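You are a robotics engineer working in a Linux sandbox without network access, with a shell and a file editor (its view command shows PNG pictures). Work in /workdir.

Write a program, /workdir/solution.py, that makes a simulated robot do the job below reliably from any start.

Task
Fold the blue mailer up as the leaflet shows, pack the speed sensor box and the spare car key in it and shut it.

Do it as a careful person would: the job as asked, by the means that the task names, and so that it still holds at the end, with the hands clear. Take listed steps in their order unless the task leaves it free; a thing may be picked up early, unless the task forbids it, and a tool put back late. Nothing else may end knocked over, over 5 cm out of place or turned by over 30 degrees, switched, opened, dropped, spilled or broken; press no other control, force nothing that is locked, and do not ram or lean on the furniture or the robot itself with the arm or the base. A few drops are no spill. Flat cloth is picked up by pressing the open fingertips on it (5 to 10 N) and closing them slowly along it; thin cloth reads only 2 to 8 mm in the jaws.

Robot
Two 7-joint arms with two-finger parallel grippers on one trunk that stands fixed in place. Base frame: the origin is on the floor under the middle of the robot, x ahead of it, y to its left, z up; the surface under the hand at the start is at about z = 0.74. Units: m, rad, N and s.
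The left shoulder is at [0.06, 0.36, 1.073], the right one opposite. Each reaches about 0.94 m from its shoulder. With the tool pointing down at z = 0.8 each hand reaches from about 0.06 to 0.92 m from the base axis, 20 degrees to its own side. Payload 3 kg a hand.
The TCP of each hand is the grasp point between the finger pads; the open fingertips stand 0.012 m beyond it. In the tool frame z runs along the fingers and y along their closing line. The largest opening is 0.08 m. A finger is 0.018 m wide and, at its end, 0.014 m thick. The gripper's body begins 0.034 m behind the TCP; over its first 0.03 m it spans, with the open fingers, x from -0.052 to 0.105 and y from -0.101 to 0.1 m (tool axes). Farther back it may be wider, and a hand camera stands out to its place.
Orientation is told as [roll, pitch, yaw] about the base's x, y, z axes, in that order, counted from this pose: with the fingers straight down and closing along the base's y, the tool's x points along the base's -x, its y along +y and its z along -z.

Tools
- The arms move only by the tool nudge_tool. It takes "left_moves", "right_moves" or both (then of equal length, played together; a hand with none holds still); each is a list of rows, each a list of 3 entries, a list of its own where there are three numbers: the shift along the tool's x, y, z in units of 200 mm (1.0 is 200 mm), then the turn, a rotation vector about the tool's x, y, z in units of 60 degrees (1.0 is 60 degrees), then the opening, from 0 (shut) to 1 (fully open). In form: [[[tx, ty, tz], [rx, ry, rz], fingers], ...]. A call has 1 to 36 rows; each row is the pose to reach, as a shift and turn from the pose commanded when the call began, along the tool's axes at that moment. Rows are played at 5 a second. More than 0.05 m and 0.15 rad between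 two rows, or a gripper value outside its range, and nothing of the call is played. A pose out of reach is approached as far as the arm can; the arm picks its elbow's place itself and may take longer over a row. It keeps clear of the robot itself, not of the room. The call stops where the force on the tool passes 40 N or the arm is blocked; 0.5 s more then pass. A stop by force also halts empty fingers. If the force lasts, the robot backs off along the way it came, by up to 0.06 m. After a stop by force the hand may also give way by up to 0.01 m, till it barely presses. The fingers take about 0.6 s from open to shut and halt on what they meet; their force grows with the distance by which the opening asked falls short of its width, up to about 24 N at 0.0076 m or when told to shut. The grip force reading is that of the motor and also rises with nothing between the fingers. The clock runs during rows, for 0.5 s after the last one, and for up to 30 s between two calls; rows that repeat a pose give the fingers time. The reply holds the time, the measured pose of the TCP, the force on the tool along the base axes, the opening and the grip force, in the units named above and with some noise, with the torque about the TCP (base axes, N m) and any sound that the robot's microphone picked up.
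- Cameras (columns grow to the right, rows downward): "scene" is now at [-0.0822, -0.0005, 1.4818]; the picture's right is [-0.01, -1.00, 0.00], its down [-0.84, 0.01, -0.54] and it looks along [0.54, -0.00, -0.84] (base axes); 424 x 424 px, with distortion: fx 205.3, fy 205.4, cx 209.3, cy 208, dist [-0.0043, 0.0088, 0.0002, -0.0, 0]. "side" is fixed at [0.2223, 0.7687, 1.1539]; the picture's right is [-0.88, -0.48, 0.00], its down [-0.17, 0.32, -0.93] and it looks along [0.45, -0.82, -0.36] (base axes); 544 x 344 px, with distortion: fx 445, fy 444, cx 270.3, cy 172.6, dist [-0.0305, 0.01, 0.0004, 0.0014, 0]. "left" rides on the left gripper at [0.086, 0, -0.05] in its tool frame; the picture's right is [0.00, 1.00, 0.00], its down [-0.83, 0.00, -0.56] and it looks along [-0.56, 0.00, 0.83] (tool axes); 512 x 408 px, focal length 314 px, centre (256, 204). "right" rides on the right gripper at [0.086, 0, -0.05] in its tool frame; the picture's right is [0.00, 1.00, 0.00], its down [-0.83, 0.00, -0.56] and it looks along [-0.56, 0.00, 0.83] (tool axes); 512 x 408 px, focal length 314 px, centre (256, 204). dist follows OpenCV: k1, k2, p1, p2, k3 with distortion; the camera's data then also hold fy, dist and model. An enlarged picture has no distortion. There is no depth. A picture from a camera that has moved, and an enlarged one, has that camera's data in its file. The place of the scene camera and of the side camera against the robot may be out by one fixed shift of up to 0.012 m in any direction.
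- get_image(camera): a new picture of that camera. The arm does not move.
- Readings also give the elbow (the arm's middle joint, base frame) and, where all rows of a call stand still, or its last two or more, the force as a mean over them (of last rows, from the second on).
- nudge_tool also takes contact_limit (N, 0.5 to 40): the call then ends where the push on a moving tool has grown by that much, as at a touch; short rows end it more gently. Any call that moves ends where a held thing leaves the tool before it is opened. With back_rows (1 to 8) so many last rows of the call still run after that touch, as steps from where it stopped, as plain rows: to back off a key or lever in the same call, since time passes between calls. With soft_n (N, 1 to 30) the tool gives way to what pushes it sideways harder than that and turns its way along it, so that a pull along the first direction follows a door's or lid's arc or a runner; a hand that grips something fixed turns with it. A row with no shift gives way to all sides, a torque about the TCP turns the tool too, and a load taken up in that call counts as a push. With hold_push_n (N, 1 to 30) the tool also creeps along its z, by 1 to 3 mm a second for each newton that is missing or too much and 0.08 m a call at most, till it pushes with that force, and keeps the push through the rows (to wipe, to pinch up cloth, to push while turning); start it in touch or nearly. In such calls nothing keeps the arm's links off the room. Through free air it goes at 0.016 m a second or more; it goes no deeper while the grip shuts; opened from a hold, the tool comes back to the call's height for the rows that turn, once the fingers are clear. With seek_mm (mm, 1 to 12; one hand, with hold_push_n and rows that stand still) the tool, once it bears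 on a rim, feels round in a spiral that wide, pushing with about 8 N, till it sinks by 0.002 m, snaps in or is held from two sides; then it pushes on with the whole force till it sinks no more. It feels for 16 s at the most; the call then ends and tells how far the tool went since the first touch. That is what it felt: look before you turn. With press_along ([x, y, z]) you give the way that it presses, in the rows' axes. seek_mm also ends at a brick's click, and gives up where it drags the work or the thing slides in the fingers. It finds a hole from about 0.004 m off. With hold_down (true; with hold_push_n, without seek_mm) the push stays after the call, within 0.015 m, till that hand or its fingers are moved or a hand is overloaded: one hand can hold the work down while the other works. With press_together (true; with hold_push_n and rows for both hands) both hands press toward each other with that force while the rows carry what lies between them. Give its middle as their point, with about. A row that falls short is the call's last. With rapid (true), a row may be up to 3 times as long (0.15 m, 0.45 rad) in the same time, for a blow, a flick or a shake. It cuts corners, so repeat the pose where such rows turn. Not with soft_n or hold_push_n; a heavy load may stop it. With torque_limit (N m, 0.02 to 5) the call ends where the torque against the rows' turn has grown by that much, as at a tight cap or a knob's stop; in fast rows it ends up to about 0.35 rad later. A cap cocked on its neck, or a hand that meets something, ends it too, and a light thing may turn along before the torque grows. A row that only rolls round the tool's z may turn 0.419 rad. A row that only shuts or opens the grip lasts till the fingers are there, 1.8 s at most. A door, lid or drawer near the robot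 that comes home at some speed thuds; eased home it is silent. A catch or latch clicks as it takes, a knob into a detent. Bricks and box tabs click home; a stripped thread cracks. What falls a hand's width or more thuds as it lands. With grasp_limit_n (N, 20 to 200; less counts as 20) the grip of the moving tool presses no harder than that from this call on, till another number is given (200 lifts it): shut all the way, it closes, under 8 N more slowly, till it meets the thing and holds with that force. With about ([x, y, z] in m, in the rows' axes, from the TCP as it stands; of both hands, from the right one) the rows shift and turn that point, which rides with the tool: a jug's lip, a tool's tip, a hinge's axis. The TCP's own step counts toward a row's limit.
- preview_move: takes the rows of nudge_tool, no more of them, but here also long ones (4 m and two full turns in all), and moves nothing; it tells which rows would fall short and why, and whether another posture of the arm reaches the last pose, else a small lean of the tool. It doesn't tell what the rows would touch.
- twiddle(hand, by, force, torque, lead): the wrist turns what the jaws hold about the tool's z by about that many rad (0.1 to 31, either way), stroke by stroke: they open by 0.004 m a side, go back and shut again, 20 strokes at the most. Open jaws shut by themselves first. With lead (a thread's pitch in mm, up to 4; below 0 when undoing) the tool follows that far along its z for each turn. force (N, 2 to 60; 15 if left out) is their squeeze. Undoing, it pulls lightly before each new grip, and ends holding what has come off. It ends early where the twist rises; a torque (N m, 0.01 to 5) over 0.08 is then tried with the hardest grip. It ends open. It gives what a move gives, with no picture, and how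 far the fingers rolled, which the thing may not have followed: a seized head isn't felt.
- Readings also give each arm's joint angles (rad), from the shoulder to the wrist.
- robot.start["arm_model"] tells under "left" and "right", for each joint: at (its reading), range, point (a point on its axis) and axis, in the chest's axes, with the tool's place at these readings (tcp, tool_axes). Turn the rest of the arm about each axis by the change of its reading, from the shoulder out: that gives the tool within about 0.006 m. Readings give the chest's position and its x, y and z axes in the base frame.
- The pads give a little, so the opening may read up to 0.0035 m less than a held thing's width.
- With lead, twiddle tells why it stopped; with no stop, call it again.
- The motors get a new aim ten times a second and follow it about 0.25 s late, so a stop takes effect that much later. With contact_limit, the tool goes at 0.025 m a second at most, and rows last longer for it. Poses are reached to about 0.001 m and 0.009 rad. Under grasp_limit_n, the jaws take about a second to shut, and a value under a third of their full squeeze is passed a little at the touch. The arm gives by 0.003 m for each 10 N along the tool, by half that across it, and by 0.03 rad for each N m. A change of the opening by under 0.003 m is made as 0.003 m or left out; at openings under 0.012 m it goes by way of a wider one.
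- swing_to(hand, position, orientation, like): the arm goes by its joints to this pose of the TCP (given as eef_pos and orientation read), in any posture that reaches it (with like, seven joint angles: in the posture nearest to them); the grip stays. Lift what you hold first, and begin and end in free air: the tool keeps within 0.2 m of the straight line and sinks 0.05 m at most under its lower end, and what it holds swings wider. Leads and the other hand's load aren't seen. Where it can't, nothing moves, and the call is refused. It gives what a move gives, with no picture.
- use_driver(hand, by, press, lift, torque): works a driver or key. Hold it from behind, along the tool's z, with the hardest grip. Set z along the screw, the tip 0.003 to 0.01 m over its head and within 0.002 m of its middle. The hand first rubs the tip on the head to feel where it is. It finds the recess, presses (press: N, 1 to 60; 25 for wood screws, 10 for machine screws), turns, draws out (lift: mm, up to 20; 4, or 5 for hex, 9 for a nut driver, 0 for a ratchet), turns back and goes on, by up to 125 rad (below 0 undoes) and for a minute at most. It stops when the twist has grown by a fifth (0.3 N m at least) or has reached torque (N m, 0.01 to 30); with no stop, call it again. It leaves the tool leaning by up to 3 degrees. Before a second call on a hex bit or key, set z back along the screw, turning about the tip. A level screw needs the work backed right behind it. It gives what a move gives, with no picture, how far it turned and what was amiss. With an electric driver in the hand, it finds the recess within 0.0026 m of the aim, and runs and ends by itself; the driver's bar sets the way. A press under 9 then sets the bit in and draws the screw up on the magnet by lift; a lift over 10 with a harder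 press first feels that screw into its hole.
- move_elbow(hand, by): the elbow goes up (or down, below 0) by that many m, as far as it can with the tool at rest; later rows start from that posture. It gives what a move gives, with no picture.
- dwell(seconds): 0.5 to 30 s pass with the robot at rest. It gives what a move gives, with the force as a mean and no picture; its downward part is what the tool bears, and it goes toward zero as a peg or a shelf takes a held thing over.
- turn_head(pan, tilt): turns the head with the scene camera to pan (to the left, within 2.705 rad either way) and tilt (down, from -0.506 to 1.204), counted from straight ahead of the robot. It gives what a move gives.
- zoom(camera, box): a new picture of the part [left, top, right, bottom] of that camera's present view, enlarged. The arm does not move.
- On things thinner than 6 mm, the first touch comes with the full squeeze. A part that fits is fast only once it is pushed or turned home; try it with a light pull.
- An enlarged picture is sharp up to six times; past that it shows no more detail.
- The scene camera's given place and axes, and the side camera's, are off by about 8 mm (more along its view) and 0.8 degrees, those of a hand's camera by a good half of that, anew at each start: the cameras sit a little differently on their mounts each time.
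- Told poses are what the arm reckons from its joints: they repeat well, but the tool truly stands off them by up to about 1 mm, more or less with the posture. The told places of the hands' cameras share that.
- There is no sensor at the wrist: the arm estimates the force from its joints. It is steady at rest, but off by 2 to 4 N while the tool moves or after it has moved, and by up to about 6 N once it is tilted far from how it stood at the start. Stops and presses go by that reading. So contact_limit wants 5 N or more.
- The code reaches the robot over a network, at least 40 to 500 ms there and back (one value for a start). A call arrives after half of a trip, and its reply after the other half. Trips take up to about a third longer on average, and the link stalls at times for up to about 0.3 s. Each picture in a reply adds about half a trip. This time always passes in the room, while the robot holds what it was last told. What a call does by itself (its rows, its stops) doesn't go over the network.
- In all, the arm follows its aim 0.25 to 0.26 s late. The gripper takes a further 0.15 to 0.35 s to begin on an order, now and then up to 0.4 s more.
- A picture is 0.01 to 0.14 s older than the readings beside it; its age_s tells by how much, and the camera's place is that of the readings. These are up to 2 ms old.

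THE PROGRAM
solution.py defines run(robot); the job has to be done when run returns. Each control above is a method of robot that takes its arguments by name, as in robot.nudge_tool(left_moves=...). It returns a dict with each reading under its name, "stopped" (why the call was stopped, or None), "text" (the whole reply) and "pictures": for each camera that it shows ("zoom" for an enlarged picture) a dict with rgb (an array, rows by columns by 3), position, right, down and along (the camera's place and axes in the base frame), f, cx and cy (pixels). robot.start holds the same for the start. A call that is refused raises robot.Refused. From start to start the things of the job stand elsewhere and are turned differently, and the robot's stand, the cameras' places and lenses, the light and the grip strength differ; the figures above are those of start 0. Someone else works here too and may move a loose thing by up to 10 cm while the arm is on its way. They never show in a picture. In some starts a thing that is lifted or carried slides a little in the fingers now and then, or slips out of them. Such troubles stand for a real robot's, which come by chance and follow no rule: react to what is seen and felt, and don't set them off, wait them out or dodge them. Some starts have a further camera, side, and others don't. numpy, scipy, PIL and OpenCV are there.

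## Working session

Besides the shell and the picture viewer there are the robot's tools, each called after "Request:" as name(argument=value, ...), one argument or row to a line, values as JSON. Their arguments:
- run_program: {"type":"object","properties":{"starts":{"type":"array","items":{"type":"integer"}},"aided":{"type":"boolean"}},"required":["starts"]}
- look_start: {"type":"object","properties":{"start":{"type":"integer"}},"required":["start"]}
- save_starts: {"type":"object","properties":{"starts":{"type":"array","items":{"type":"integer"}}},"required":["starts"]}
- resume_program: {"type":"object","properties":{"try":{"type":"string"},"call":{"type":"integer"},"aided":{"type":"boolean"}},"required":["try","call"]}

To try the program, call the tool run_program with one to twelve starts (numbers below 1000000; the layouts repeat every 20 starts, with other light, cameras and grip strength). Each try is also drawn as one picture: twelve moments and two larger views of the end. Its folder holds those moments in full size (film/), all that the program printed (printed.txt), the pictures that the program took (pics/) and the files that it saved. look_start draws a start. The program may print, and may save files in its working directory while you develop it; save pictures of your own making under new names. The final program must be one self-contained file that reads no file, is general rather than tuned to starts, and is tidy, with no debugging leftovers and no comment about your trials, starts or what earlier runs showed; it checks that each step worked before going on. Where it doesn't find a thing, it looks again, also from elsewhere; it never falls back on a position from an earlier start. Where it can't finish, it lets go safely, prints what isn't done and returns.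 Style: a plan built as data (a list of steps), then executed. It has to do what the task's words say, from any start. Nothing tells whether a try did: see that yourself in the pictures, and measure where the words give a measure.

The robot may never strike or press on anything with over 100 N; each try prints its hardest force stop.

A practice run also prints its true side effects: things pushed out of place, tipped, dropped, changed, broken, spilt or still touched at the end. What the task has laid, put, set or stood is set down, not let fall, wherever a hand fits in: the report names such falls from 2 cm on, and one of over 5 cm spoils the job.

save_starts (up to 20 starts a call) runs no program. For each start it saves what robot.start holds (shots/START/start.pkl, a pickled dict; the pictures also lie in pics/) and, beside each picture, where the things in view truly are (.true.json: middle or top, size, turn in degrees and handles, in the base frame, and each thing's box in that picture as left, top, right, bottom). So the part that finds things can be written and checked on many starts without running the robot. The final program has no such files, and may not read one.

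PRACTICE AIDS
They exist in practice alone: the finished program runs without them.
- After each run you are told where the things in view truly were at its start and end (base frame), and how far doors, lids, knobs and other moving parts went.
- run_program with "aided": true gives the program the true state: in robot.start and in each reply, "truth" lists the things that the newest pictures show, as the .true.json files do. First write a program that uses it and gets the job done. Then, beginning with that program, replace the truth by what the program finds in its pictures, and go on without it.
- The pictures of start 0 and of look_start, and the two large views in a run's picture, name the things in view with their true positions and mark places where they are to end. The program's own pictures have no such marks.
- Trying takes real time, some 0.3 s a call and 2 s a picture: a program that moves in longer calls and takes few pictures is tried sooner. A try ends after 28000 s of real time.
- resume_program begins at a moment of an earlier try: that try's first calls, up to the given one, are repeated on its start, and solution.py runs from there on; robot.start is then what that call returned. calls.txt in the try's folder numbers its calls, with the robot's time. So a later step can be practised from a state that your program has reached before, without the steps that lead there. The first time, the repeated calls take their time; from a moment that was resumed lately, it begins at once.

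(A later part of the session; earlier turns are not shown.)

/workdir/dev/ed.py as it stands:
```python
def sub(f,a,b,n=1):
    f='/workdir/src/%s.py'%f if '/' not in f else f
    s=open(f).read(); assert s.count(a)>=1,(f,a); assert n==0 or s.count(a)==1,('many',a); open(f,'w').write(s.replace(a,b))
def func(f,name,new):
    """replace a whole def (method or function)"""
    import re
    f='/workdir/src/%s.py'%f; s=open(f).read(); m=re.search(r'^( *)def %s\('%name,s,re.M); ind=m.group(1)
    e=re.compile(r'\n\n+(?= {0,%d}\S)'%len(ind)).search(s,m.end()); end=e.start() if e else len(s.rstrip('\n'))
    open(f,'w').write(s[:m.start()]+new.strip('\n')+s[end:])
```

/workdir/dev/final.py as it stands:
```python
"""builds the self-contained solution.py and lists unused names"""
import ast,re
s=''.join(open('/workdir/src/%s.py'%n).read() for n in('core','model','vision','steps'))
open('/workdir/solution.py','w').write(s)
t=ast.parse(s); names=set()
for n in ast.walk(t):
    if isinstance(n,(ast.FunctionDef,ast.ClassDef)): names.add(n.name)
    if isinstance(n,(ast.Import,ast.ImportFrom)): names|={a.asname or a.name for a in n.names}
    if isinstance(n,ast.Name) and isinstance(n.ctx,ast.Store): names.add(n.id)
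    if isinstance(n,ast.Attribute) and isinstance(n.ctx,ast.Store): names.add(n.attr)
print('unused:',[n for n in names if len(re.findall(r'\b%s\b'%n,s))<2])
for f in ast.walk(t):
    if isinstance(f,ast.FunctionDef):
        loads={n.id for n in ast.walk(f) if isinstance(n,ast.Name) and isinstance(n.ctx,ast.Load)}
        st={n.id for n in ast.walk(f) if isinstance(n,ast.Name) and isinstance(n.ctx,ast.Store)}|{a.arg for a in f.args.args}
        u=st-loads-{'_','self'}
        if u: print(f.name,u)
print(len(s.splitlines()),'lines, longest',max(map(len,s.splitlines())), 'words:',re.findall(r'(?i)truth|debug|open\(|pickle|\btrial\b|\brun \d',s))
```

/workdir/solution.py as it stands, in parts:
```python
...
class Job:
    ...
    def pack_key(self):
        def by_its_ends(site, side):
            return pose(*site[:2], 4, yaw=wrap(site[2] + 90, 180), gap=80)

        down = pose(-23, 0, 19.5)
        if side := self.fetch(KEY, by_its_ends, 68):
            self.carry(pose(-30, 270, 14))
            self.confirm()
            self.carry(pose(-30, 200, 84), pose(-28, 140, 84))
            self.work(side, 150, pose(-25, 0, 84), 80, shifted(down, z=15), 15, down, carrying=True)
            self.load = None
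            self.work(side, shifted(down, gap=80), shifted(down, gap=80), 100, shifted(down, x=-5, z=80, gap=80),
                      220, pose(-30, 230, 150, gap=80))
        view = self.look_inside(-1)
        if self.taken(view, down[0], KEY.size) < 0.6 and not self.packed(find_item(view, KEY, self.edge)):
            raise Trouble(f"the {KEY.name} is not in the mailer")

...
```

```bash
cd /workdir && sed -n 300,500p src/steps.py
```

```text
                    self.rig.move(side, speed, q)
            self.rest(side)
        self.load = None

    # -- making room

    def pick(self, item, site, grip_at, width):
        """Takes an item just off the table, with the grip that grip_at gives for its site and the hand."""
        side = 1 if site[1] > self.site[1] else -1
        self.rest(side)
        for _ in range(5):
            self.rig.move(side, shifted(grip_at(site, side), z=130))
            seen = find_item(self.hand_view(side), item, self.edge)
            if seen is None:
                self.rest(side)
                site = self.find(item)
                continue
            moved, site = np.linalg.norm(seen[:2] - site[:2]) > 15, seen
            if not moved:
                grip = grip_at(site, side)
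                self.rig.move(side, shifted(grip, z=30))
                view = self.hand_view(side, fingers=True)
                if mismatch(view, draw_block(view, site, item.size - vec(10, 10, 0))) < 0.12:
                    break
        else:
            raise Trouble(f"the {item.name} does not lie still")
        self.rig.move(side, 25, grip, contact_limit=10)
        self.rig.move(side, shifted(grip, gap=0))
        self.load = Load(side, item, grip[2], self.hand_picture(side))
        self.rig.move(side, 40, shifted(grip, z=10, gap=0), carrying=True)
        if not width - 7 < self.rig.gap(side) < width + 3:
            raise Trouble(f"the {item.name} is not between the fingers")
        return side

    def carry(self, *legs):
        """Takes the item along beside the mailer; then it has to sit in the fingers as it did."""
        side, item, _, before = self.load
        self.work(side, 150, *legs, carrying=True)
        if slippage(before, self.hand_picture(side)) > 2.5 or self.rig.squeeze(side) < SQUEEZE / 3:
            raise Trouble(f"the {item.name} slides in the fingers")

    def set_down(self, down, *way):
        """Lowers the item till it touches the table and lets go of it."""
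        side = self.load.side
        self.rig.move(side, 150, *way, shifted(down, z=12), carrying=True)
        with suppress(Trouble):
            self.rig.move(side, 20, shifted(down, z=0.5), contact_limit=8)
        self.load, free = None, shifted(self.rig.aim[side], gap=80)
        self.rig.move(side, free, 120, shifted(free, z=40), 220, shifted(free, z=130))

    def put_back(self):
        """Sets the item down at the nearest place that is clear of the mailer."""
        side, p = self.load.side, self.rig.aim[self.load.side]
        out = side * (p[1] - self.site[1])
        down = pose(p[0], p[1] + side * max(300 - out, 0), self.load.height, yaw=p[5])
        above = shifted(p, x=-10, z=max(110 - p[2], 0))
        self.set_down(down, *([60, above, 150, shifted(down, z=100)] if self.locked and out < 130 else []))
        self.rest(side)

    def put_aside(self, item):
        """Lays an item where neither the blank nor the hands will come."""
        def across(site, side):
            return pose(*site[:2], 4, yaw=wrap(site[2] + side * 30, 180) - side * 30, gap=70)

        side = self.pick(item, self.find(item), across, item.size[1])
        x, yaw = (210, 0) if item is SENSOR else (90, 90)
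        down = pose(self.edge + x, side * 440, self.load.height, yaw=-side * yaw)
        self.set_down(down)
        seen = find_item(self.hand_view(side), item, self.edge)
        self.rest(side)
        if seen is None or np.linalg.norm(seen[:2] - down[:2]) > 50:
            raise Trouble(f"the {item.name} does not lie aside")

    def place_blank(self, slack=1):
        """Slides the blank till its front wall hangs over the table's edge and its lid points away."""
        goal = vec(self.edge + 45, -10, 0)
        self.rest(*HAND)
        for _ in range(6):
            self.look()
            if (abs(self.site - goal) < slack * vec(8, 15, 3)).all():
                return
            self.slide_toward(goal)
            self.rest(*HAND)
        raise Trouble("the blank does not come to the table's edge")

    def slide_toward(self, goal):
        """One stroke with the shut fingers of both hands in opposite inner corners of the blank."""
        def pin(site, side, slack, z=1.2):
            c, s = abs(cos(site[2])), abs(sin(site[2]))
            corner = vec(diagonal * (56 + 6 * c + 9 * s + slack), 135 + 6 * s + 9 * c + slack)
            return pose(*spot(site, side * np.sign(cos(site[2] - 23 * diagonal)) * corner), z)

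        def hub(angle):
            return vec(min(self.edge + 160, 610) - CENTROID[0] * cos(angle), goal[1], angle)

        start, heading = self.site, self.site[2]
        strokes = []
        for diagonal in (1, -1):
            slant = wrap(heading - 23 * diagonal, 180)
            if abs(slant) <= 70 and all(in_reach(side, pin(start, side, 20)) for side in HAND):
                strokes.append((abs(end := np.clip(0, heading - slant - 70, heading - slant + 70)), end, diagonal))
        if not strokes:
            self.pull_nearer()
            return
        _, end, diagonal = min(strokes)
        self.rig.move_both({side: [pin(start, side, 20, 60)] for side in HAND})
        self.look()
        if apart(self.site, start) > 10:
            return
        stations = [start, *map(hub, span(heading, end, 6))] + ([] if end else [goal])
        route = [site for first, last in zip(stations, stations[1:])
                 for site in np.linspace(first, last, int(apart(first, last) / 12) + 2)[1:]]
        self.rig.move_both({side: [100, pin(start, side, 20, 7), 10, pin(start, side, 20), 30, pin(start, side, 2.5),
                                   220, *(pin(site, side, 2.5) for site in route), 5, pin(route[-1], side, 0),
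                                   40, pin(route[-1], side, 8), 220, pin(route[-1], side, 8, 60)] for side in HAND})
        self.site = route[-1]

    def pull_nearer(self):
        """Where the blank's corners are out of reach, a hand presses on its middle and drags it."""
        middle = spot(self.site, CENTROID)
        side = 1 if middle[1] > 0 else -1
        press = shifted(touching(vec(*middle, CARD), Z, lean=(-15, 0)), z=-10 / STIFFNESS)
        end = vec(max(self.edge + 80, middle[0] - 120), 0, *press[2:])
        self.rig.move(side, shifted(press, z=60), 60, shifted(press, z=8), 7.5, press, 40, end, shifted(end, z=15), 220, shifted(end, z=80))

    # -- folding

    def raise_back(self):
        """One hand rocks the blank on the table's edge; the other gets under the lid and lifts the back wall by it."""
        def fork(u, v, z, lean=68):
            return pose(u, v, z, lean=(0, lean), gap=80, point=(0, 40, 0))

        def under(angle, r=187):
            off = 11 + 3 * cos(angle)
            return fork(HALF_DEPTH + r * cos(angle) + off * sin(angle), 52 - min(angle, 90) / 18,
                        1.5 + r * sin(angle) - off * cos(angle), np.interp(angle, (25, 55), (68, 50)))

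        self.place_blank(slack=1.3)
        self.rig.set_elbow(-1, -0.5)
        overhang = 103 - (self.site[0] - self.edge)
        tip = pose(-103, -40, 10, lean=(-10, 0))
        hold = touching(vec(-10, 0, CARD), Z, lean=(-25, 0), gap=80)
        self.both(1, [fork(238, 130, 90), fork(238, 100, 47)], [shifted(tip, z=30)])
        self.confirm()
        self.help(1, 60, tip, 15, shifted(tip, z=-7 - 0.31 * overhang))
        self.work(1, 80, fork(238, 52, 47), fork(238, 52, 50))
        self.help(1, 15, tip, 220, shifted(tip, z=50), shifted(hold, z=55))
        self.lean_on(hold, 18)
        self.work(1, 120, *map(under, span(22, 105, 8)), 160, *map(under, span(105, 38, 10)), 220, shifted(under(38), y=100))
        self.lift_off(-1, 50)
        self.rest(*HAND)

    def fold_front(self):
        """The front wall is taken from below and bent well past upright, so that it springs back to near there."""
        def under(angle, r=48):
            return pose(-HALF_DEPTH - r * cos(angle) - 3 * sin(angle), 55, 1.5 + r * sin(angle) - 3 * cos(angle),
                        lean=(-35, 0), yaw=-180, gap=80, point=(8, 47, -1))

        self.place_blank(slack=1.8)
        self.rig.set_elbow(1, 0.7)
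        hold = touching(vec(5, -40, CARD), Z, lean=(12, 0), gap=70)
        below = shifted(under(-12), z=-18)
        roll_over = [pose(40, 280, 160, lean=(-20, -20), yaw=-90, gap=80), shifted(below, x=40, y=100, z=140)]
        self.both(1, roll_over, [shifted(hold, z=40)])
        self.confirm()
        self.work(1, 120, shifted(below, x=-35, z=68), 100, shifted(below, x=-25))
        self.lean_on(hold, 26)
        self.work(1, 100, below, 50, *map(under, span(-12, 139, 8)))
        self.rig.wait(5)
        self.work(1, 90, *map(under, span(139, 60, 10)), 220, shifted(under(60), x=-15, z=40), *roll_over[::-1])
        self.lift_off(-1, 110)
        self.rest(*HAND)

    def fold_back(self):
        def over(angle, r=200):
            lean = np.interp(angle, (95, 135), (0, 32)), np.interp(angle, (45, 80), (30, 0))
            return behind({"back": angle}, "back", HALF_DEPTH + r, 40, lean=lean)

        self.rig.set_elbow(1, 0.7)
        hold = touching(vec(0, -175, CARD), Z, lean=(0, -15), yaw=90, gap=70)
        self.help(1, shifted(hold, z=100))
        self.confirm()
        self.lean_on(hold, 25)
        angle = self.folds["back"]
        start = shifted(over(angle - 12), x=10)
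        self.work(1, pose(start[0] - 60, 200, 260), shifted(start, y=15, z=75), start,
                  120, *map(over, span(angle, 140, 8)), over(137, 50), 20, *[over(a, 50) for a in span(145, 160, 5)])
        self.rig.wait(5)
        self.work(1, 40, over(130, 50), 160, over(130), *map(over, span(130, 70, 8)),
                  220, shifted(over(70), z=55), pose(60, 200, 260))
        self.lift_off(-1, 100)
        self.rest(*HAND)

    def fold_ears(self, side):
        def front(angle):
            lean, yaw, u, v = blend((20, 0, 75.5, 118.7), (35, -20, 85.5, 114.7), (angle - 60) / 60)
            return behind({"front": 88, "left front ear": angle}, "left front ear", -u, v, lean=(0, lean), yaw=yaw)

        def back(angle):
            *lean, yaw, u = blend((15, 39, 65, 87.5), (18, 75, 104, 89.5), (angle - 20) / 90)
            wall = np.interp(angle, (-35, -5, 90, 150), (max(self.folds["back"], 66), 91, 88, 75))
```

```bash
cd /workdir && cat src/core.py
```

```text
"""Folds the blue mailer, packs the speed sensor box and the spare car key in it and shuts it.

PLAN, at the end of the file, lists the steps. Creases spring back, so each one is bent well past
its angle while the other hand holds the mailer, and the cameras measure where it comes to rest.
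"""
import re
from collections import namedtuple
from contextlib import suppress
from functools import lru_cache

import cv2
import numpy as np
from scipy import sparse
from scipy.spatial.transform import Rotation
from scipy.stats import theilslopes

# Lengths are in mm and angles in degrees; heights count from the table top.
TABLE = np.array([0.0, 0.0, 740.0])
SHOULDER = np.array([60.0, 360.0])        # the left one, from above
TIP = np.array([0.0, 0.0, 12.5])          # fingertips, in the tool frame
DOWN = np.diag([-1.0, 1.0, -1.0])         # tool axes with the fingers straight down
X, Y, Z = np.eye(3)
HAND = {1: "left", -1: "right"}
SQUEEZE = 20                              # N; a harder grip crushes the sensor's carton
STIFFNESS = 3.0                           # N per mm along the tool


class Trouble(Exception):
    """A step did not go as planned."""


class OutOfReach(Trouble):
    """A hand fell short of its pose."""


def vec(*values):
    return np.array(values, float)


def turn(axis, degrees):
    return Rotation.from_rotvec(np.radians(degrees) * np.asarray(axis, float)).as_matrix()


def sin(degrees):
    return np.sin(np.radians(degrees))


def cos(degrees):
    return np.cos(np.radians(degrees))


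def wrap(degrees, period=360.0):
    return (degrees + period / 2) % period - period / 2


def span(first, last, step):
    return np.linspace(first, last, int(np.ceil(abs(last - first) / step)) + 1)


# ---------------------------------------------------------------- hand poses
# A pose is [x, y, z, lean x, lean y, yaw, opening]: the point between the
# fingertips, the way the wrist leans, the turn about the tool and the jaw gap.

def axes(p):
    return turn((-p[4], p[3], 0), 1) @ turn(Z, p[5]) @ DOWN


def pose(x, y, z, lean=(0, 0), yaw=0, gap=0, point=(0, 0, 0)):
    """The pose that puts a point of the hand (tool axes, from the tips) at x, y, z."""
    p = vec(x, y, z, *lean, yaw, gap)
    p[:3] -= axes(p) @ vec(*point)
    return p


def pose_of(tips, frame, near_yaw, gap):
    up = -frame[:, 2]
    lean = up[:2] / max(np.hypot(*up[:2]), 1e-9) * np.degrees(np.arccos(np.clip(up[2], -1, 1)))
    level = turn((lean[1], -lean[0], 0), 1) @ frame @ DOWN
    yaw = near_yaw + wrap(np.degrees(np.arctan2(level[1, 0], level[0, 0])) - near_yaw)
    return vec(*tips, *lean, yaw, gap)


def swung(p, axis, degrees, pivot):
    """A pose turned about an axis through pivot."""
    spin = turn(axis, degrees)
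    return pose_of(vec(*pivot) + spin @ (p[:3] - pivot), spin @ axes(p), p[5], p[6])


def shifted(p, x=0, y=0, z=0, back=0, gap=None):
    q = p + vec(x, y, z, 0, 0, 0, 0)
    q[:3] -= back * axes(p)[:, 2]
    q[6] = p[6] if gap is None else gap
    return q


def inward(side, p):
    """The level direction from a place to the shoulder on that side."""
    way = SHOULDER * (1, side) - p[:2]
    return way / np.linalg.norm(way)


def in_reach(side, p):
    """Whether a hand that points down gets to a place on the table."""
    return np.linalg.norm(SHOULDER * (1, side) - p[:2]) < 785


def placed(site, p, side=1):
    """A pose given in the frame at site (x, y, heading), mirrored for side -1."""
    p = p * vec(1, side, 1, 1, side, side, 1)
    spin = turn(Z, site[2])[:2, :2]
    return vec(*(site[:2] + spin @ p[:2]), p[2], *(spin @ p[3:5]), p[5] + site[2], p[6])


def legs_at(site, side, legs):
    """Poses placed at site, with the speeds between them left as they are."""
    return [leg if np.isscalar(leg) else placed(site, leg, side) for leg in legs]


class Rig:
    """Both arms, driven through poses; hands are named by their side, 1 or -1."""

    def __init__(self, robot):
        self.robot = robot
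        self.reading = robot.start
        self.clicks = 0
        self.table = {side: TABLE.copy() for side in HAND}      # as each arm reckons it
        self.aim = {side: self.measured(side, 0) for side in HAND}

    def tool(self, side):
        """Measured axes and TCP of a hand."""
        name = HAND[side]
        spin = Rotation.from_euler("xyz", self.reading[name + "_orientation"]).as_matrix()
        return spin @ DOWN, 1000 * vec(*self.reading[name + "_eef_pos"]) - self.table[side]

    def measured(self, side, near_yaw):
        frame, tcp = self.tool(side)
        return pose_of(tcp + frame @ TIP, frame, near_yaw, self.gap(side))

    def gap(self, side):
        return 1000 * self.reading[HAND[side] + "_opening"]

    def squeeze(self, side):
        return self.reading[HAND[side] + "_finger_force"]

    def limbs(self):
        """Capsules (end, end, radius) that cover both arms."""
        for side, name in HAND.items():
            frame, tcp = self.tool(side)
            jaw = self.gap(side) / 2 + 7
            roll = turn(Z, side * np.degrees(self.reading[name + "_joint angles"][6]))
            wrist = roll @ (88, 0, -207)
            for first, last, radius in (((0, jaw, 0), (0, jaw, -30), 22), ((0, -jaw, 0), (0, -jaw, -30), 22),
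                                        ((0, -80, -65), (0, 80, -65), 48), ((86, 0, -55), (-25, 0, -110), 42),
                                        ((0, 0, -130), (0, 0, -250), 68), (wrist - 75 * roll[:, 1], wrist + 75 * roll[:, 1], 70)):
                yield tcp + frame @ first, tcp + frame @ last, radius
            yield tcp + frame @ wrist, 1000 * vec(*self.reading[name + "_elbow"]) - TABLE, 105

    def settle(self, side):
        """Takes the measured pose of a hand as its aim, as the robot does after a stop."""
        self.aim[side][:6] = self.measured(side, self.aim[side][5])[:6]

    def level(self, side, height):
        """Counts the heights of a hand anew, now that it rests on something of a known height."""
        error = self.measured(side, 0)[2] - height
        if abs(error) > 2.4:
            raise Trouble("the fingers do not rest where they should")
        self.table[side][2] += error
        self.aim[side] = shifted(self.aim[side], z=-error)

    def swing(self, side, p, elbow_out=0.35):
        """Takes a free hand to a pose by its joints, with the elbow up and turned out by that many rad."""
        self.reading = self.robot.swing_to(
            hand=HAND[side], position=((shifted(p, back=TIP[2])[:3] + self.table[side]) / 1000).tolist(),
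            orientation=Rotation.from_matrix(axes(p) @ DOWN).as_euler("xyz").tolist(),
            like=[-elbow_out, -0.15, elbow_out, 2.5, 0.0, 0.8, 0.0])
        self.aim[side] = p

    def set_elbow(self, side, elbow_out):
        self.swing(side, self.aim[side], elbow_out)

    def rows(self, side, poses, speed):
        rows, last = [], self.aim[side]
        for p in poses:
            shift = np.linalg.norm(shifted(p, back=TIP[2])[:3] - shifted(last, back=TIP[2])[:3])
            swing = np.linalg.norm(p[3:5] - last[3:5]) + abs(p[5] - last[5])
            count = max(1, int(np.ceil(max(shift / (speed / 5), swing / 8.2) - 1e-6)))
            rows += [last + (p - last) * (i + 1) / count for i in range(count)]
            last = p
        return rows

    def play(self, paths, carrying=False, **limits):
        """Plays rows for one or both hands. Only a hand that is carrying minds what leaves its fingers."""
        length = max(map(len, paths.values()))
        paths = {side: rows + rows[-1:] * (length - len(rows)) for side, rows in paths.items()}
        while length := len(next(iter(paths.values()))):
            count = min(length, 36)
            while any(abs(rows[count - 1][3:6] - self.aim[side][3:6]).sum() > 170 for side, rows in paths.items()):
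                count -= 1
            moves = {HAND[side] + "_moves": [self.row(side, p) for p in rows[:count]] for side, rows in paths.items()}
            self.reading = self.robot.nudge_tool(**moves, **limits, grasp_limit_n=SQUEEZE)
            self.clicks += "heard: click" in self.reading["text"]
            stop = self.reading["stopped"] or next(
                (line for line in self.reading["text"].splitlines() if "out of reach" in line), None)
            if stop:
                count = min(count, int((re.findall(r"row (\d+)", stop) or [count])[0]))
            for side, name in HAND.items():
                if side in paths:
                    self.aim[side] = paths[side][count - 1].copy()
                if stop and (side in paths or name + " hand" in stop):
                    self.settle(side)
            if not stop:
                paths = {side: rows[count:] for side, rows in paths.items()}
            elif "left the tool" in stop and not carrying:
                paths = {side: [self.aim[side] + (rows[count - 1] - self.aim[side]) * share for share in (1 / 3, 2 / 3, 1)]
                         + rows[count:] for side, rows in paths.items()}
            else:
                raise (OutOfReach if "out of reach" in stop else Trouble)(stop)

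    def row(self, side, p):
        start, frame = shifted(self.aim[side], back=TIP[2])[:3], axes(self.aim[side])
        return [((shifted(p, back=TIP[2])[:3] - start) @ frame / 200).tolist(),
                (Rotation.from_matrix(frame.T @ axes(p)).as_rotvec(degrees=True) / 60).tolist(),
                float(np.clip(p[6] / 80, 0, 1))]

    def move(self, side, *legs, **options):
        """Moves through legs: poses, each with the last speed (mm/s) named before it."""
        self.play({side: self.route(side, legs)}, **options)

    def move_both(self, legs):
        self.play({side: self.route(side, own) for side, own in legs.items()})

    def route(self, side, legs):
        rows, start, speed = [], self.aim[side], 220
        for leg in legs:
            if np.isscalar(leg):
                speed = leg
            else:
                rows += self.rows(side, [leg], speed)
                self.aim[side] = leg
        self.aim[side] = start
        return rows

    def wait(self, seconds):
        self.reading = self.robot.dwell(seconds=seconds)
```

```bash
cd /workdir && python3 - <<'E'
exec(open('/workdir/dev/ed.py').read())
sub('steps','KEY.size) < 0.6 and','KEY.size) < 0.5 and')
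E
python3 dev/final.py && cp -r src keep/src_095 && python3 -c "import ast;ast.parse(open('solution.py').read())" && grep -n "truth\|open(" solution.py
```

```text
unused: ['run']
by_its_end {'side'}
by_its_ends {'side'}
1389 lines, longest 140 words: []
```

Request:
run_program(
  starts=[210,211,212,213,214,215,216,217,218,219],
)

```text
start 210: the program ran to its end; ended at 778 s after 354 calls; force stops 0; side effects: pp sensor was dropped, not set down; speed sensor box was let fall 8 cm into its place; picture: runs/095_start210/film.png
truly, at the start (base frame, m): blue mailer middle [0.612, -0.11, 0.741], turned -116.0 degrees; speed sensor box middle [0.668, 0.247, 0.75], turned -13.0 degrees; blue mailer inside top [0.616, -0.112, 0.743], turned -116.0 degrees; spare car key middle [0.71, -0.388, 0.748], turned -113.0 degrees; blue mailer right front ear middle [0.492, -0.171, 0.741], turned to -0.0 degrees (shut 90.0, open 0.0); blue mailer right inner wall middle [0.53, -0.277, 0.741], turned to -0.0 degrees (shut 90.0, open 0.0); blue mailer right wall top middle [0.544, -0.247, 0.741], turned to -0.0 degrees (shut 90.0, open 0.0); blue mailer right outer wall middle [0.559, -0.217, 0.741], turned to -0.0 degrees (shut 90.0, open 0.0); blue mailer right back ear middle [0.637, -0.242, 0.741], turned to 0.0 degrees (shut 90.0, open 0.0); blue mailer front wall middle [0.539, -0.074, 0.741], turned to 0.0 degrees (shut 90.0, open 0.0); blue mailer left front ear middle [0.587, 0.022, 0.741], turned to -0.0 degrees (shut 90.0, open 0.0); blue mailer left inner wall middle [0.694, 0.057, 0.741], turned to -0.0 degrees (shut 90.0, open 0.0); blue mailer left wall top middle [0.679, 0.027, 0.741], turned to -0.0 degrees (shut 90.0, open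 0.0); blue mailer back wall middle [0.686, -0.147, 0.741], turned to -0.0 degrees (shut 90.0, open 0.0); blue mailer left outer wall middle [0.664, -0.003, 0.741], turned to -0.0 degrees (shut 90.0, open 0.0); blue mailer right lid wing middle [0.714, -0.271, 0.741], turned to 0.0 degrees (shut 90.0, open 0.0)
truly, at the end (base frame, m): blue mailer middle [0.608, -0.001, 0.741], turned -92.0 degrees; speed sensor box middle [0.637, 0.017, 0.753], turned -92.0 degrees; blue mailer inside top [0.612, -0.001, 0.743], turned -92.0 degrees; spare car key middle [0.598, 0.001, 0.751], turned -93.0 degrees; blue mailer right wall top middle [0.605, -0.086, 0.803], turned to 80.8 degrees (shut 90.0, open 0.0); blue mailer left wall top middle [0.612, 0.084, 0.803], turned to 82.3 degrees (shut 90.0, open 0.0); blue mailer right outer wall middle [0.605, -0.089, 0.772], turned to 89.6 degrees (shut 90.0, open 0.0); blue mailer left front ear middle [0.582, 0.085, 0.771], turned to 89.4 degrees (shut 90.0, open 0.0); blue mailer left outer wall middle [0.612, 0.088, 0.772], turned to 89.6 degrees (shut 90.0, open 0.0); blue mailer right front ear middle [0.576, -0.085, 0.771], turned to 89.5 degrees (shut 90.0, open 0.0); blue mailer right inner wall middle [0.605, -0.082, 0.774], turned to 98.4 degrees (shut 90.0, open 0.0); blue mailer left inner wall middle [0.612, 0.081, 0.774], turned to 96.9 degrees (shut 90.0, open 0.0); blue mailer right back ear middle [0.634, -0.087, 0.77], turned to 89.5 degrees (shut 90.0, open 0.0); blue mailer left lid wing middle [0.613, 0.076, 0.778], turned to 90.5 degrees (shut 90.0, open 0.0); blue mailer right lid wing middle [0.607, -0.076, 0.778], turned to 95.9 degrees (shut 90.0, open 0.0); blue mailer left back ear middle [0.64, 0.083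, 0.77], turned to 89.5 degrees (shut 90.0, open 0.0)
truly, parts that move: blue mailer right front ear turns from 90 (shut) to 0 (open) degrees: -0 at the start, -1.3 to 161.2 on the way, 89.5 at the end; blue mailer right inner wall turns from 90 (shut) to 0 (open) degrees: -0 at the start, -0 to 99.5 on the way, 98.4 at the end; blue mailer right wall top turns from 90 (shut) to 0 (open) degrees: -0 at the start, -0.3 to 97.4 on the way, 80.8 at the end; blue mailer right outer wall turns from 90 (shut) to 0 (open) degrees: -0 at the start, -0 to 90.2 on the way, 89.6 at the end; blue mailer right back ear turns from 90 (shut) to 0 (open) degrees: 0 at the start, -32.5 to 152.8 on the way, 89.5 at the end; blue mailer front wall turns from 90 (shut) to 0 (open) degrees: 0 at the start, -2.4 to 134.9 on the way, 89.3 at the end; blue mailer left front ear turns from 90 (shut) to 0 (open) degrees: -0 at the start, -1.3 to 158.3 on the way, 89.4 at the end; blue mailer left inner wall turns from 90 (shut) to 0 (open) degrees: -0 at the start, -0 to 99.8 on the way, 96.9 at the end
Trouble at 'pack the speed sensor box': stopped in row 22 (left hand): the held thing left the tool; the commanded pose is now the measured one
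The mailer is folded, packed and shut.

start 211: the program ran to its end; ended at 846 s after 344 calls; force stops 0; side effects: speed sensor box was let fall 3 cm into its place; picture: runs/095_start211/film.png
truly, at the start (base frame, m): blue mailer middle [0.661, 0.151, 0.741], turned -151.0 degrees; speed sensor box middle [0.617, 0.32, 0.75], turned -169.0 degrees; blue mailer inside top [0.663, 0.148, 0.743], turned -151.0 degrees; spare car key middle [0.633, -0.133, 0.748], turned 80.0 degrees; blue mailer right lid wing middle [0.653, -0.039, 0.741], turned to 0.0 degrees (shut 90.0, open 0.0); blue mailer right back ear middle [0.606, 0.029, 0.741], turned to 0.0 degrees (shut 90.0, open 0.0); blue mailer tuck flap middle [0.776, -0.058, 0.741], turned to -0.0 degrees (shut 90.0, open 0.0); blue mailer lid middle [0.739, 0.009, 0.741], turned to -0.0 degrees (shut 90.0, open 0.0); blue mailer right inner wall middle [0.498, 0.061, 0.741], turned to -0.0 degrees (shut 90.0, open 0.0); blue mailer right wall top middle [0.527, 0.077, 0.741], turned to -0.0 degrees (shut 90.0, open 0.0); blue mailer back wall middle [0.701, 0.079, 0.741], turned to -0.0 degrees (shut 90.0, open 0.0); blue mailer right outer wall middle [0.557, 0.094, 0.741], turned to -0.0 degrees (shut 90.0, open 0.0); blue mailer right front ear middle [0.528, 0.17, 0.741], turned to -0.0 degrees (shut 90.0, open 0.0); blue mailer front wall middle [0.622, 0.223, 0.741], turned to 0.0 degrees (shut 90.0, open 0.0); blue mailer left lid wing middle [0.826, 0.057, 0.741], turned to 0.0 degrees (shut 90.0, open 0.0); blue mailer left front ear middle [0.716, 0.274, 0.741], turned to -0.0 degrees (shut 90.0, open 0.0)
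truly, at the end (base frame, m): blue mailer middle [0.605, 0.002, 0.741], turned -87.0 degrees; speed sensor box middle [0.634, -0.002, 0.753], turned 93.0 degrees; blue mailer inside top [0.609, 0.002, 0.743], turned -87.0 degrees; spare car key middle [0.595, 0.0, 0.751], turned 92.0 degrees; blue mailer left wall top middle [0.601, 0.087, 0.803], turned to 81.7 degrees (shut 90.0, open 0.0); blue mailer right wall top middle [0.609, -0.083, 0.803], turned to 81.5 degrees (shut 90.0, open 0.0); blue mailer left front ear middle [0.572, 0.085, 0.771], turned to 89.4 degrees (shut 90.0, open 0.0); blue mailer left outer wall middle [0.601, 0.09, 0.772], turned to 89.6 degrees (shut 90.0, open 0.0); blue mailer right front ear middle [0.58, -0.085, 0.771], turned to 89.4 degrees (shut 90.0, open 0.0); blue mailer left inner wall middle [0.601, 0.083, 0.774], turned to 97.6 degrees (shut 90.0, open 0.0); blue mailer right outer wall middle [0.609, -0.087, 0.772], turned to 89.6 degrees (shut 90.0, open 0.0); blue mailer left lid wing middle [0.603, 0.078, 0.778], turned to 92.4 degrees (shut 90.0, open 0.0); blue mailer right inner wall middle [0.609, -0.08, 0.774], turned to 97.8 degrees (shut 90.0, open 0.0); blue mailer left back ear middle [0.629, 0.088, 0.77], turned to 89.5 degrees (shut 90.0, open 0.0); blue mailer right lid wing middle [0.61, -0.073, 0.778], turned to 94.7 degrees (shut 90.0, open 0.0); blue mailer right back ear middle [0.637, -0.082, 0.77], turned to 89.5 degrees (shut 90.0, open 0.0)
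truly, parts that move: blue mailer right lid wing turns from 90 (shut) to 0 (open) degrees: 0 at the start, -1.5 to 162 on the way, 94.7 at the end; blue mailer right back ear turns from 90 (shut) to 0 (open) degrees: 0 at the start, -35.9 to 149.9 on the way, 89.5 at the end; blue mailer tuck flap turns from 90 (shut) to 0 (open) degrees: -0 at the start, -0 to 107 on the way, 88.1 at the end; blue mailer lid turns from 90 (shut) to 0 (open) degrees: -0 at the start, -4.2 to 91.5 on the way, 91.5 at the end; blue mailer right inner wall turns from 90 (shut) to 0 (open) degrees: -0 at the start, -0 to 103.6 on the way, 97.8 at the end; blue mailer right wall top turns from 90 (shut) to 0 (open) degrees: -0 at the start, -0.3 to 98.1 on the way, 81.5 at the end; blue mailer back wall turns from 90 (shut) to 0 (open) degrees: -0 at the start, -0.2 to 150.5 on the way, 91.2 at the end; blue mailer right outer wall turns from 90 (shut) to 0 (open) degrees: -0 at the start, -0 to 89.9 on the way, 89.6 at the end
The mailer is folded, packed and shut.

start 212: the program ran to its end; ended at 805 s after 342 calls; force stops 0; side effects: speed sensor box was let fall 4 cm into its place; picture: runs/095_start212/film.png
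truly, at the start (base frame, m): blue mailer middle [0.635, -0.064, 0.741], turned -135.0 degrees; speed sensor box middle [0.699, 0.252, 0.75], turned -32.0 degrees; blue mailer inside top [0.638, -0.067, 0.743], turned -135.0 degrees; spare car key middle [0.666, -0.342, 0.748], turned -131.0 degrees; blue mailer right inner wall middle [0.503, -0.195, 0.741], turned to -0.0 degrees (shut 90.0, open 0.0); blue mailer right wall top middle [0.526, -0.172, 0.741], turned to -0.0 degrees (shut 90.0, open 0.0); blue mailer right back ear middle [0.615, -0.197, 0.741], turned to 0.0 degrees (shut 90.0, open 0.0); blue mailer right outer wall middle [0.55, -0.148, 0.741], turned to -0.0 degrees (shut 90.0, open 0.0); blue mailer right lid wing middle [0.679, -0.25, 0.741], turned to 0.0 degrees (shut 90.0, open 0.0); blue mailer left front ear middle [0.655, 0.068, 0.741], turned to -0.0 degrees (shut 90.0, open 0.0); blue mailer front wall middle [0.578, -0.006, 0.741], turned to 0.0 degrees (shut 90.0, open 0.0); blue mailer right front ear middle [0.502, -0.083, 0.741], turned to -0.0 degrees (shut 90.0, open 0.0); blue mailer left outer wall middle [0.72, 0.019, 0.741], turned to -0.0 degrees (shut 90.0, open 0.0); blue mailer left wall top middle [0.744, 0.043, 0.741], turned to -0.0 degrees (shut 90.0, open 0.0); blue mailer back wall middle [0.693, -0.123, 0.741], turned to -0.0 degrees (shut 90.0, open 0.0); blue mailer lid middle [0.749, -0.18, 0.741], turned to -0.0 degrees (shut 90.0, open 0.0)
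truly, at the end (base frame, m): blue mailer middle [0.609, -0.001, 0.741], turned -90.0 degrees; speed sensor box middle [0.636, -0.011, 0.753], turned -90.0 degrees; blue mailer inside top [0.613, -0.001, 0.743], turned -90.0 degrees; spare car key middle [0.598, -0.002, 0.751], turned -90.0 degrees; blue mailer right wall top middle [0.609, -0.086, 0.803], turned to 85.0 degrees (shut 90.0, open 0.0); blue mailer left wall top middle [0.608, 0.084, 0.803], turned to 82.3 degrees (shut 90.0, open 0.0); blue mailer right outer wall middle [0.609, -0.089, 0.772], turned to 89.6 degrees (shut 90.0, open 0.0); blue mailer left outer wall middle [0.608, 0.088, 0.772], turned to 89.6 degrees (shut 90.0, open 0.0); blue mailer right front ear middle [0.58, -0.086, 0.771], turned to 89.4 degrees (shut 90.0, open 0.0); blue mailer left front ear middle [0.579, 0.084, 0.771], turned to 89.5 degrees (shut 90.0, open 0.0); blue mailer right inner wall middle [0.609, -0.082, 0.773], turned to 94.3 degrees (shut 90.0, open 0.0); blue mailer left inner wall middle [0.608, 0.081, 0.774], turned to 96.9 degrees (shut 90.0, open 0.0); blue mailer left lid wing middle [0.61, 0.076, 0.778], turned to 91.5 degrees (shut 90.0, open 0.0); blue mailer right lid wing middle [0.611, -0.075, 0.778], turned to 95.7 degrees (shut 90.0, open 0.0); blue mailer right back ear middle [0.638, -0.086, 0.77], turned to 89.5 degrees (shut 90.0, open 0.0); blue mailer left back ear middle [0.637, 0.085, 0.77], turned to 89.5 degrees (shut 90.0, open 0.0)
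truly, parts that move: blue mailer right inner wall turns from 90 (shut) to 0 (open) degrees: -0 at the start, -0 to 101.3 on the way, 94.3 at the end; blue mailer right wall top turns from 90 (shut) to 0 (open) degrees: -0 at the start, -0.2 to 97.2 on the way, 85 at the end; blue mailer right back ear turns from 90 (shut) to 0 (open) degrees: 0 at the start, -33.3 to 150.1 on the way, 89.5 at the end; blue mailer right outer wall turns from 90 (shut) to 0 (open) degrees: -0 at the start, -0.1 to 89.9 on the way, 89.6 at the end; blue mailer right lid wing turns from 90 (shut) to 0 (open) degrees: 0 at the start, -1.4 to 162.3 on the way, 95.7 at the end; blue mailer left front ear turns from 90 (shut) to 0 (open) degrees: -0 at the start, -0.1 to 160.4 on the way, 89.5 at the end; blue mailer front wall turns from 90 (shut) to 0 (open) degrees: 0 at the start, -2.5 to 134.2 on the way, 89.3 at the end; blue mailer right front ear turns from 90 (shut) to 0 (open) degrees: -0 at the start, -0.2 to 160.2 on the way, 89.4 at the end
The mailer is folded, packed and shut.

start 213: the program ran to its end; ended at 827 s after 377 calls; force stops 2, the hardest at 40 N; side effects: speed sensor box was let fall 3 cm into its place; picture: runs/095_start213/film.png
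truly, at the start (base frame, m): blue mailer middle [0.565, 0.118, 0.741], turned -58.0 degrees; speed sensor box middle [0.691, 0.396, 0.75], turned 127.0 degrees; blue mailer inside top [0.568, 0.12, 0.743], turned -58.0 degrees; spare car key middle [0.61, -0.276, 0.748], turned 0.0 degrees; blue mailer left inner wall middle [0.467, 0.276, 0.741], turned to -0.0 degrees (shut 90.0, open 0.0); blue mailer left wall top middle [0.484, 0.248, 0.741], turned to -0.0 degrees (shut 90.0, open 0.0); blue mailer left back ear middle [0.577, 0.252, 0.741], turned to 0.0 degrees (shut 90.0, open 0.0); blue mailer left outer wall middle [0.502, 0.219, 0.741], turned to -0.0 degrees (shut 90.0, open 0.0); blue mailer left lid wing middle [0.651, 0.288, 0.741], turned to 0.0 degrees (shut 90.0, open 0.0); blue mailer left front ear middle [0.44, 0.167, 0.741], turned to -0.0 degrees (shut 90.0, open 0.0); blue mailer back wall middle [0.635, 0.162, 0.741], turned to -0.0 degrees (shut 90.0, open 0.0); blue mailer right front ear middle [0.553, -0.016, 0.741], turned to -0.0 degrees (shut 90.0, open 0.0); blue mailer right inner wall middle [0.663, -0.04, 0.741], turned to -0.0 degrees (shut 90.0, open 0.0); blue mailer right wall top middle [0.646, -0.012, 0.741], turned to -0.0 degrees (shut 90.0, open 0.0); blue mailer lid middle [0.703, 0.204, 0.741], turned to -0.0 degrees (shut 90.0, open 0.0); blue mailer right outer wall middle [0.628, 0.017, 0.741], turned to -0.0 degrees (shut 90.0, open 0.0)
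truly, at the end (base frame, m): blue mailer middle [0.599, 0.0, 0.741], turned -90.0 degrees; speed sensor box middle [0.626, -0.018, 0.753], turned 89.0 degrees; blue mailer inside top [0.603, 0.0, 0.743], turned -90.0 degrees; spare car key middle [0.588, 0.0, 0.751], turned 89.0 degrees; blue mailer right wall top middle [0.598, -0.085, 0.803], turned to 80.5 degrees (shut 90.0, open 0.0); blue mailer left wall top middle [0.6, 0.085, 0.803], turned to 83.0 degrees (shut 90.0, open 0.0); blue mailer right front ear middle [0.569, -0.085, 0.771], turned to 89.5 degrees (shut 90.0, open 0.0); blue mailer left front ear middle [0.57, 0.085, 0.771], turned to 89.4 degrees (shut 90.0, open 0.0); blue mailer right outer wall middle [0.598, -0.089, 0.772], turned to 89.6 degrees (shut 90.0, open 0.0); blue mailer left outer wall middle [0.6, 0.088, 0.772], turned to 89.6 degrees (shut 90.0, open 0.0); blue mailer right inner wall middle [0.598, -0.081, 0.774], turned to 98.7 degrees (shut 90.0, open 0.0); blue mailer left inner wall middle [0.6, 0.081, 0.774], turned to 96.3 degrees (shut 90.0, open 0.0); blue mailer right lid wing middle [0.6, -0.075, 0.778], turned to 94.8 degrees (shut 90.0, open 0.0); blue mailer left lid wing middle [0.601, 0.076, 0.778], turned to 93.0 degrees (shut 90.0, open 0.0); blue mailer right back ear middle [0.627, -0.085, 0.77], turned to 89.5 degrees (shut 90.0, open 0.0); blue mailer left back ear middle [0.628, 0.085, 0.77], turned to 89.5 degrees (shut 90.0, open 0.0)
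truly, parts that move: blue mailer left inner wall turns from 90 (shut) to 0 (open) degrees: -0 at the start, -0 to 100.7 on the way, 96.3 at the end; blue mailer left wall top turns from 90 (shut) to 0 (open) degrees: -0 at the start, -0 to 98.3 on the way, 83 at the end; blue mailer left back ear turns from 90 (shut) to 0 (open) degrees: 0 at the start, -35.4 to 152 on the way, 89.5 at the end; blue mailer left outer wall turns from 90 (shut) to 0 (open) degrees: -0 at the start, -0 to 90 on the way, 89.6 at the end; blue mailer left lid wing turns from 90 (shut) to 0 (open) degrees: 0 at the start, -1.2 to 161.9 on the way, 93 at the end; blue mailer left front ear turns from 90 (shut) to 0 (open) degrees: -0 at the start, -0.8 to 160.4 on the way, 89.4 at the end; blue mailer back wall turns from 90 (shut) to 0 (open) degrees: -0 at the start, -0.3 to 150.4 on the way, 91.2 at the end; blue mailer right front ear turns from 90 (shut) to 0 (open) degrees: -0 at the start, -0.8 to 161.6 on the way, 89.5 at the end
Trouble at 'raise the back wall': stopped in row 26 (right hand): the force on the tool passed its limit at 40 N (the readings are from after the stop); the commanded pose is now the measured one
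Trouble at 'fold over and lock the right wall': stopped in row 15 (right hand): the force on the tool passed its limit at 40 N (the readings are from after the stop); the commanded pose is now the measured one
The mailer is folded, packed and shut.

start 214: the program ran to its end; ended at 782 s after 350 calls; force stops 0; side effects: speed sensor box was let fall 3 cm into its place; picture: runs/095_start214/film.png
truly, at the start (base frame, m): blue mailer middle [0.624, -0.086, 0.741], turned -100.0 degrees; speed sensor box middle [0.709, 0.259, 0.75], turned -161.0 degrees; blue mailer inside top [0.628, -0.087, 0.743], turned -100.0 degrees; spare car key middle [0.793, -0.319, 0.748], turned -53.0 degrees; blue mailer left inner wall middle [0.656, 0.097, 0.741], turned to -0.0 degrees (shut 90.0, open 0.0); blue mailer left wall top middle [0.651, 0.064, 0.741], turned to -0.0 degrees (shut 90.0, open 0.0); blue mailer left front ear middle [0.563, 0.034, 0.741], turned to -0.0 degrees (shut 90.0, open 0.0); blue mailer left outer wall middle [0.645, 0.031, 0.741], turned to -0.0 degrees (shut 90.0, open 0.0); blue mailer left back ear middle [0.722, 0.006, 0.741], turned to 0.0 degrees (shut 90.0, open 0.0); blue mailer front wall middle [0.544, -0.072, 0.741], turned to 0.0 degrees (shut 90.0, open 0.0); blue mailer left lid wing middle [0.801, -0.017, 0.741], turned to 0.0 degrees (shut 90.0, open 0.0); blue mailer back wall middle [0.705, -0.101, 0.741], turned to -0.0 degrees (shut 90.0, open 0.0); blue mailer lid middle [0.784, -0.115, 0.741], turned to -0.0 degrees (shut 90.0, open 0.0); blue mailer right front ear middle [0.526, -0.178, 0.741], turned to -0.0 degrees (shut 90.0, open 0.0)
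truly, at the end (base frame, m): blue mailer middle [0.605, -0.004, 0.741], turned -91.0 degrees; speed sensor box middle [0.632, -0.017, 0.753], turned 88.0 degrees; blue mailer inside top [0.609, -0.004, 0.743], turned -91.0 degrees; spare car key middle [0.594, -0.005, 0.751], turned 88.0 degrees; blue mailer right wall top middle [0.603, -0.089, 0.803], turned to 83.3 degrees (shut 90.0, open 0.0); blue mailer left wall top middle [0.606, 0.081, 0.803], turned to 82.6 degrees (shut 90.0, open 0.0); blue mailer right outer wall middle [0.603, -0.093, 0.772], turned to 89.6 degrees (shut 90.0, open 0.0); blue mailer right back ear middle [0.632, -0.09, 0.77], turned to 89.5 degrees (shut 90.0, open 0.0); blue mailer right inner wall middle [0.603, -0.086, 0.774], turned to 96.0 degrees (shut 90.0, open 0.0); blue mailer left outer wall middle [0.606, 0.084, 0.772], turned to 89.6 degrees (shut 90.0, open 0.0); blue mailer right front ear middle [0.574, -0.089, 0.771], turned to 89.4 degrees (shut 90.0, open 0.0); blue mailer right lid wing middle [0.605, -0.079, 0.778], turned to 94.8 degrees (shut 90.0, open 0.0); blue mailer left back ear middle [0.634, 0.08, 0.77], turned to 89.5 degrees (shut 90.0, open 0.0); blue mailer left inner wall middle [0.606, 0.077, 0.774], turned to 96.6 degrees (shut 90.0, open 0.0); blue mailer left front ear middle [0.577, 0.081, 0.771], turned to 89.4 degrees (shut 90.0, open 0.0); blue mailer left lid wing middle [0.607, 0.072, 0.778], turned to 91.7 degrees (shut 90.0, open 0.0)
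truly, parts that move: blue mailer left inner wall turns from 90 (shut) to 0 (open) degrees: -0 at the start, -0 to 102.7 on the way, 96.6 at the end; blue mailer left wall top turns from 90 (shut) to 0 (open) degrees: -0 at the start, -0 to 98.4 on the way, 82.6 at the end; blue mailer left front ear turns from 90 (shut) to 0 (open) degrees: -0 at the start, -0.8 to 160.4 on the way, 89.4 at the end; blue mailer left outer wall turns from 90 (shut) to 0 (open) degrees: -0 at the start, -0 to 90 on the way, 89.6 at the end; blue mailer left back ear turns from 90 (shut) to 0 (open) degrees: 0 at the start, -32.2 to 151.1 on the way, 89.5 at the end; blue mailer front wall turns from 90 (shut) to 0 (open) degrees: 0 at the start, -2.5 to 134.7 on the way, 89.3 at the end; blue mailer left lid wing turns from 90 (shut) to 0 (open) degrees: 0 at the start, -1.2 to 158.6 on the way, 91.7 at the end; blue mailer back wall turns from 90 (shut) to 0 (open) degrees: -0 at the start, -0.3 to 149.5 on the way, 91.2 at the end
The mailer is folded, packed and shut.

start 215: the program ran to its end; ended at 868 s after 441 calls; force stops 0; side effects: none; picture: runs/095_start215/film.png
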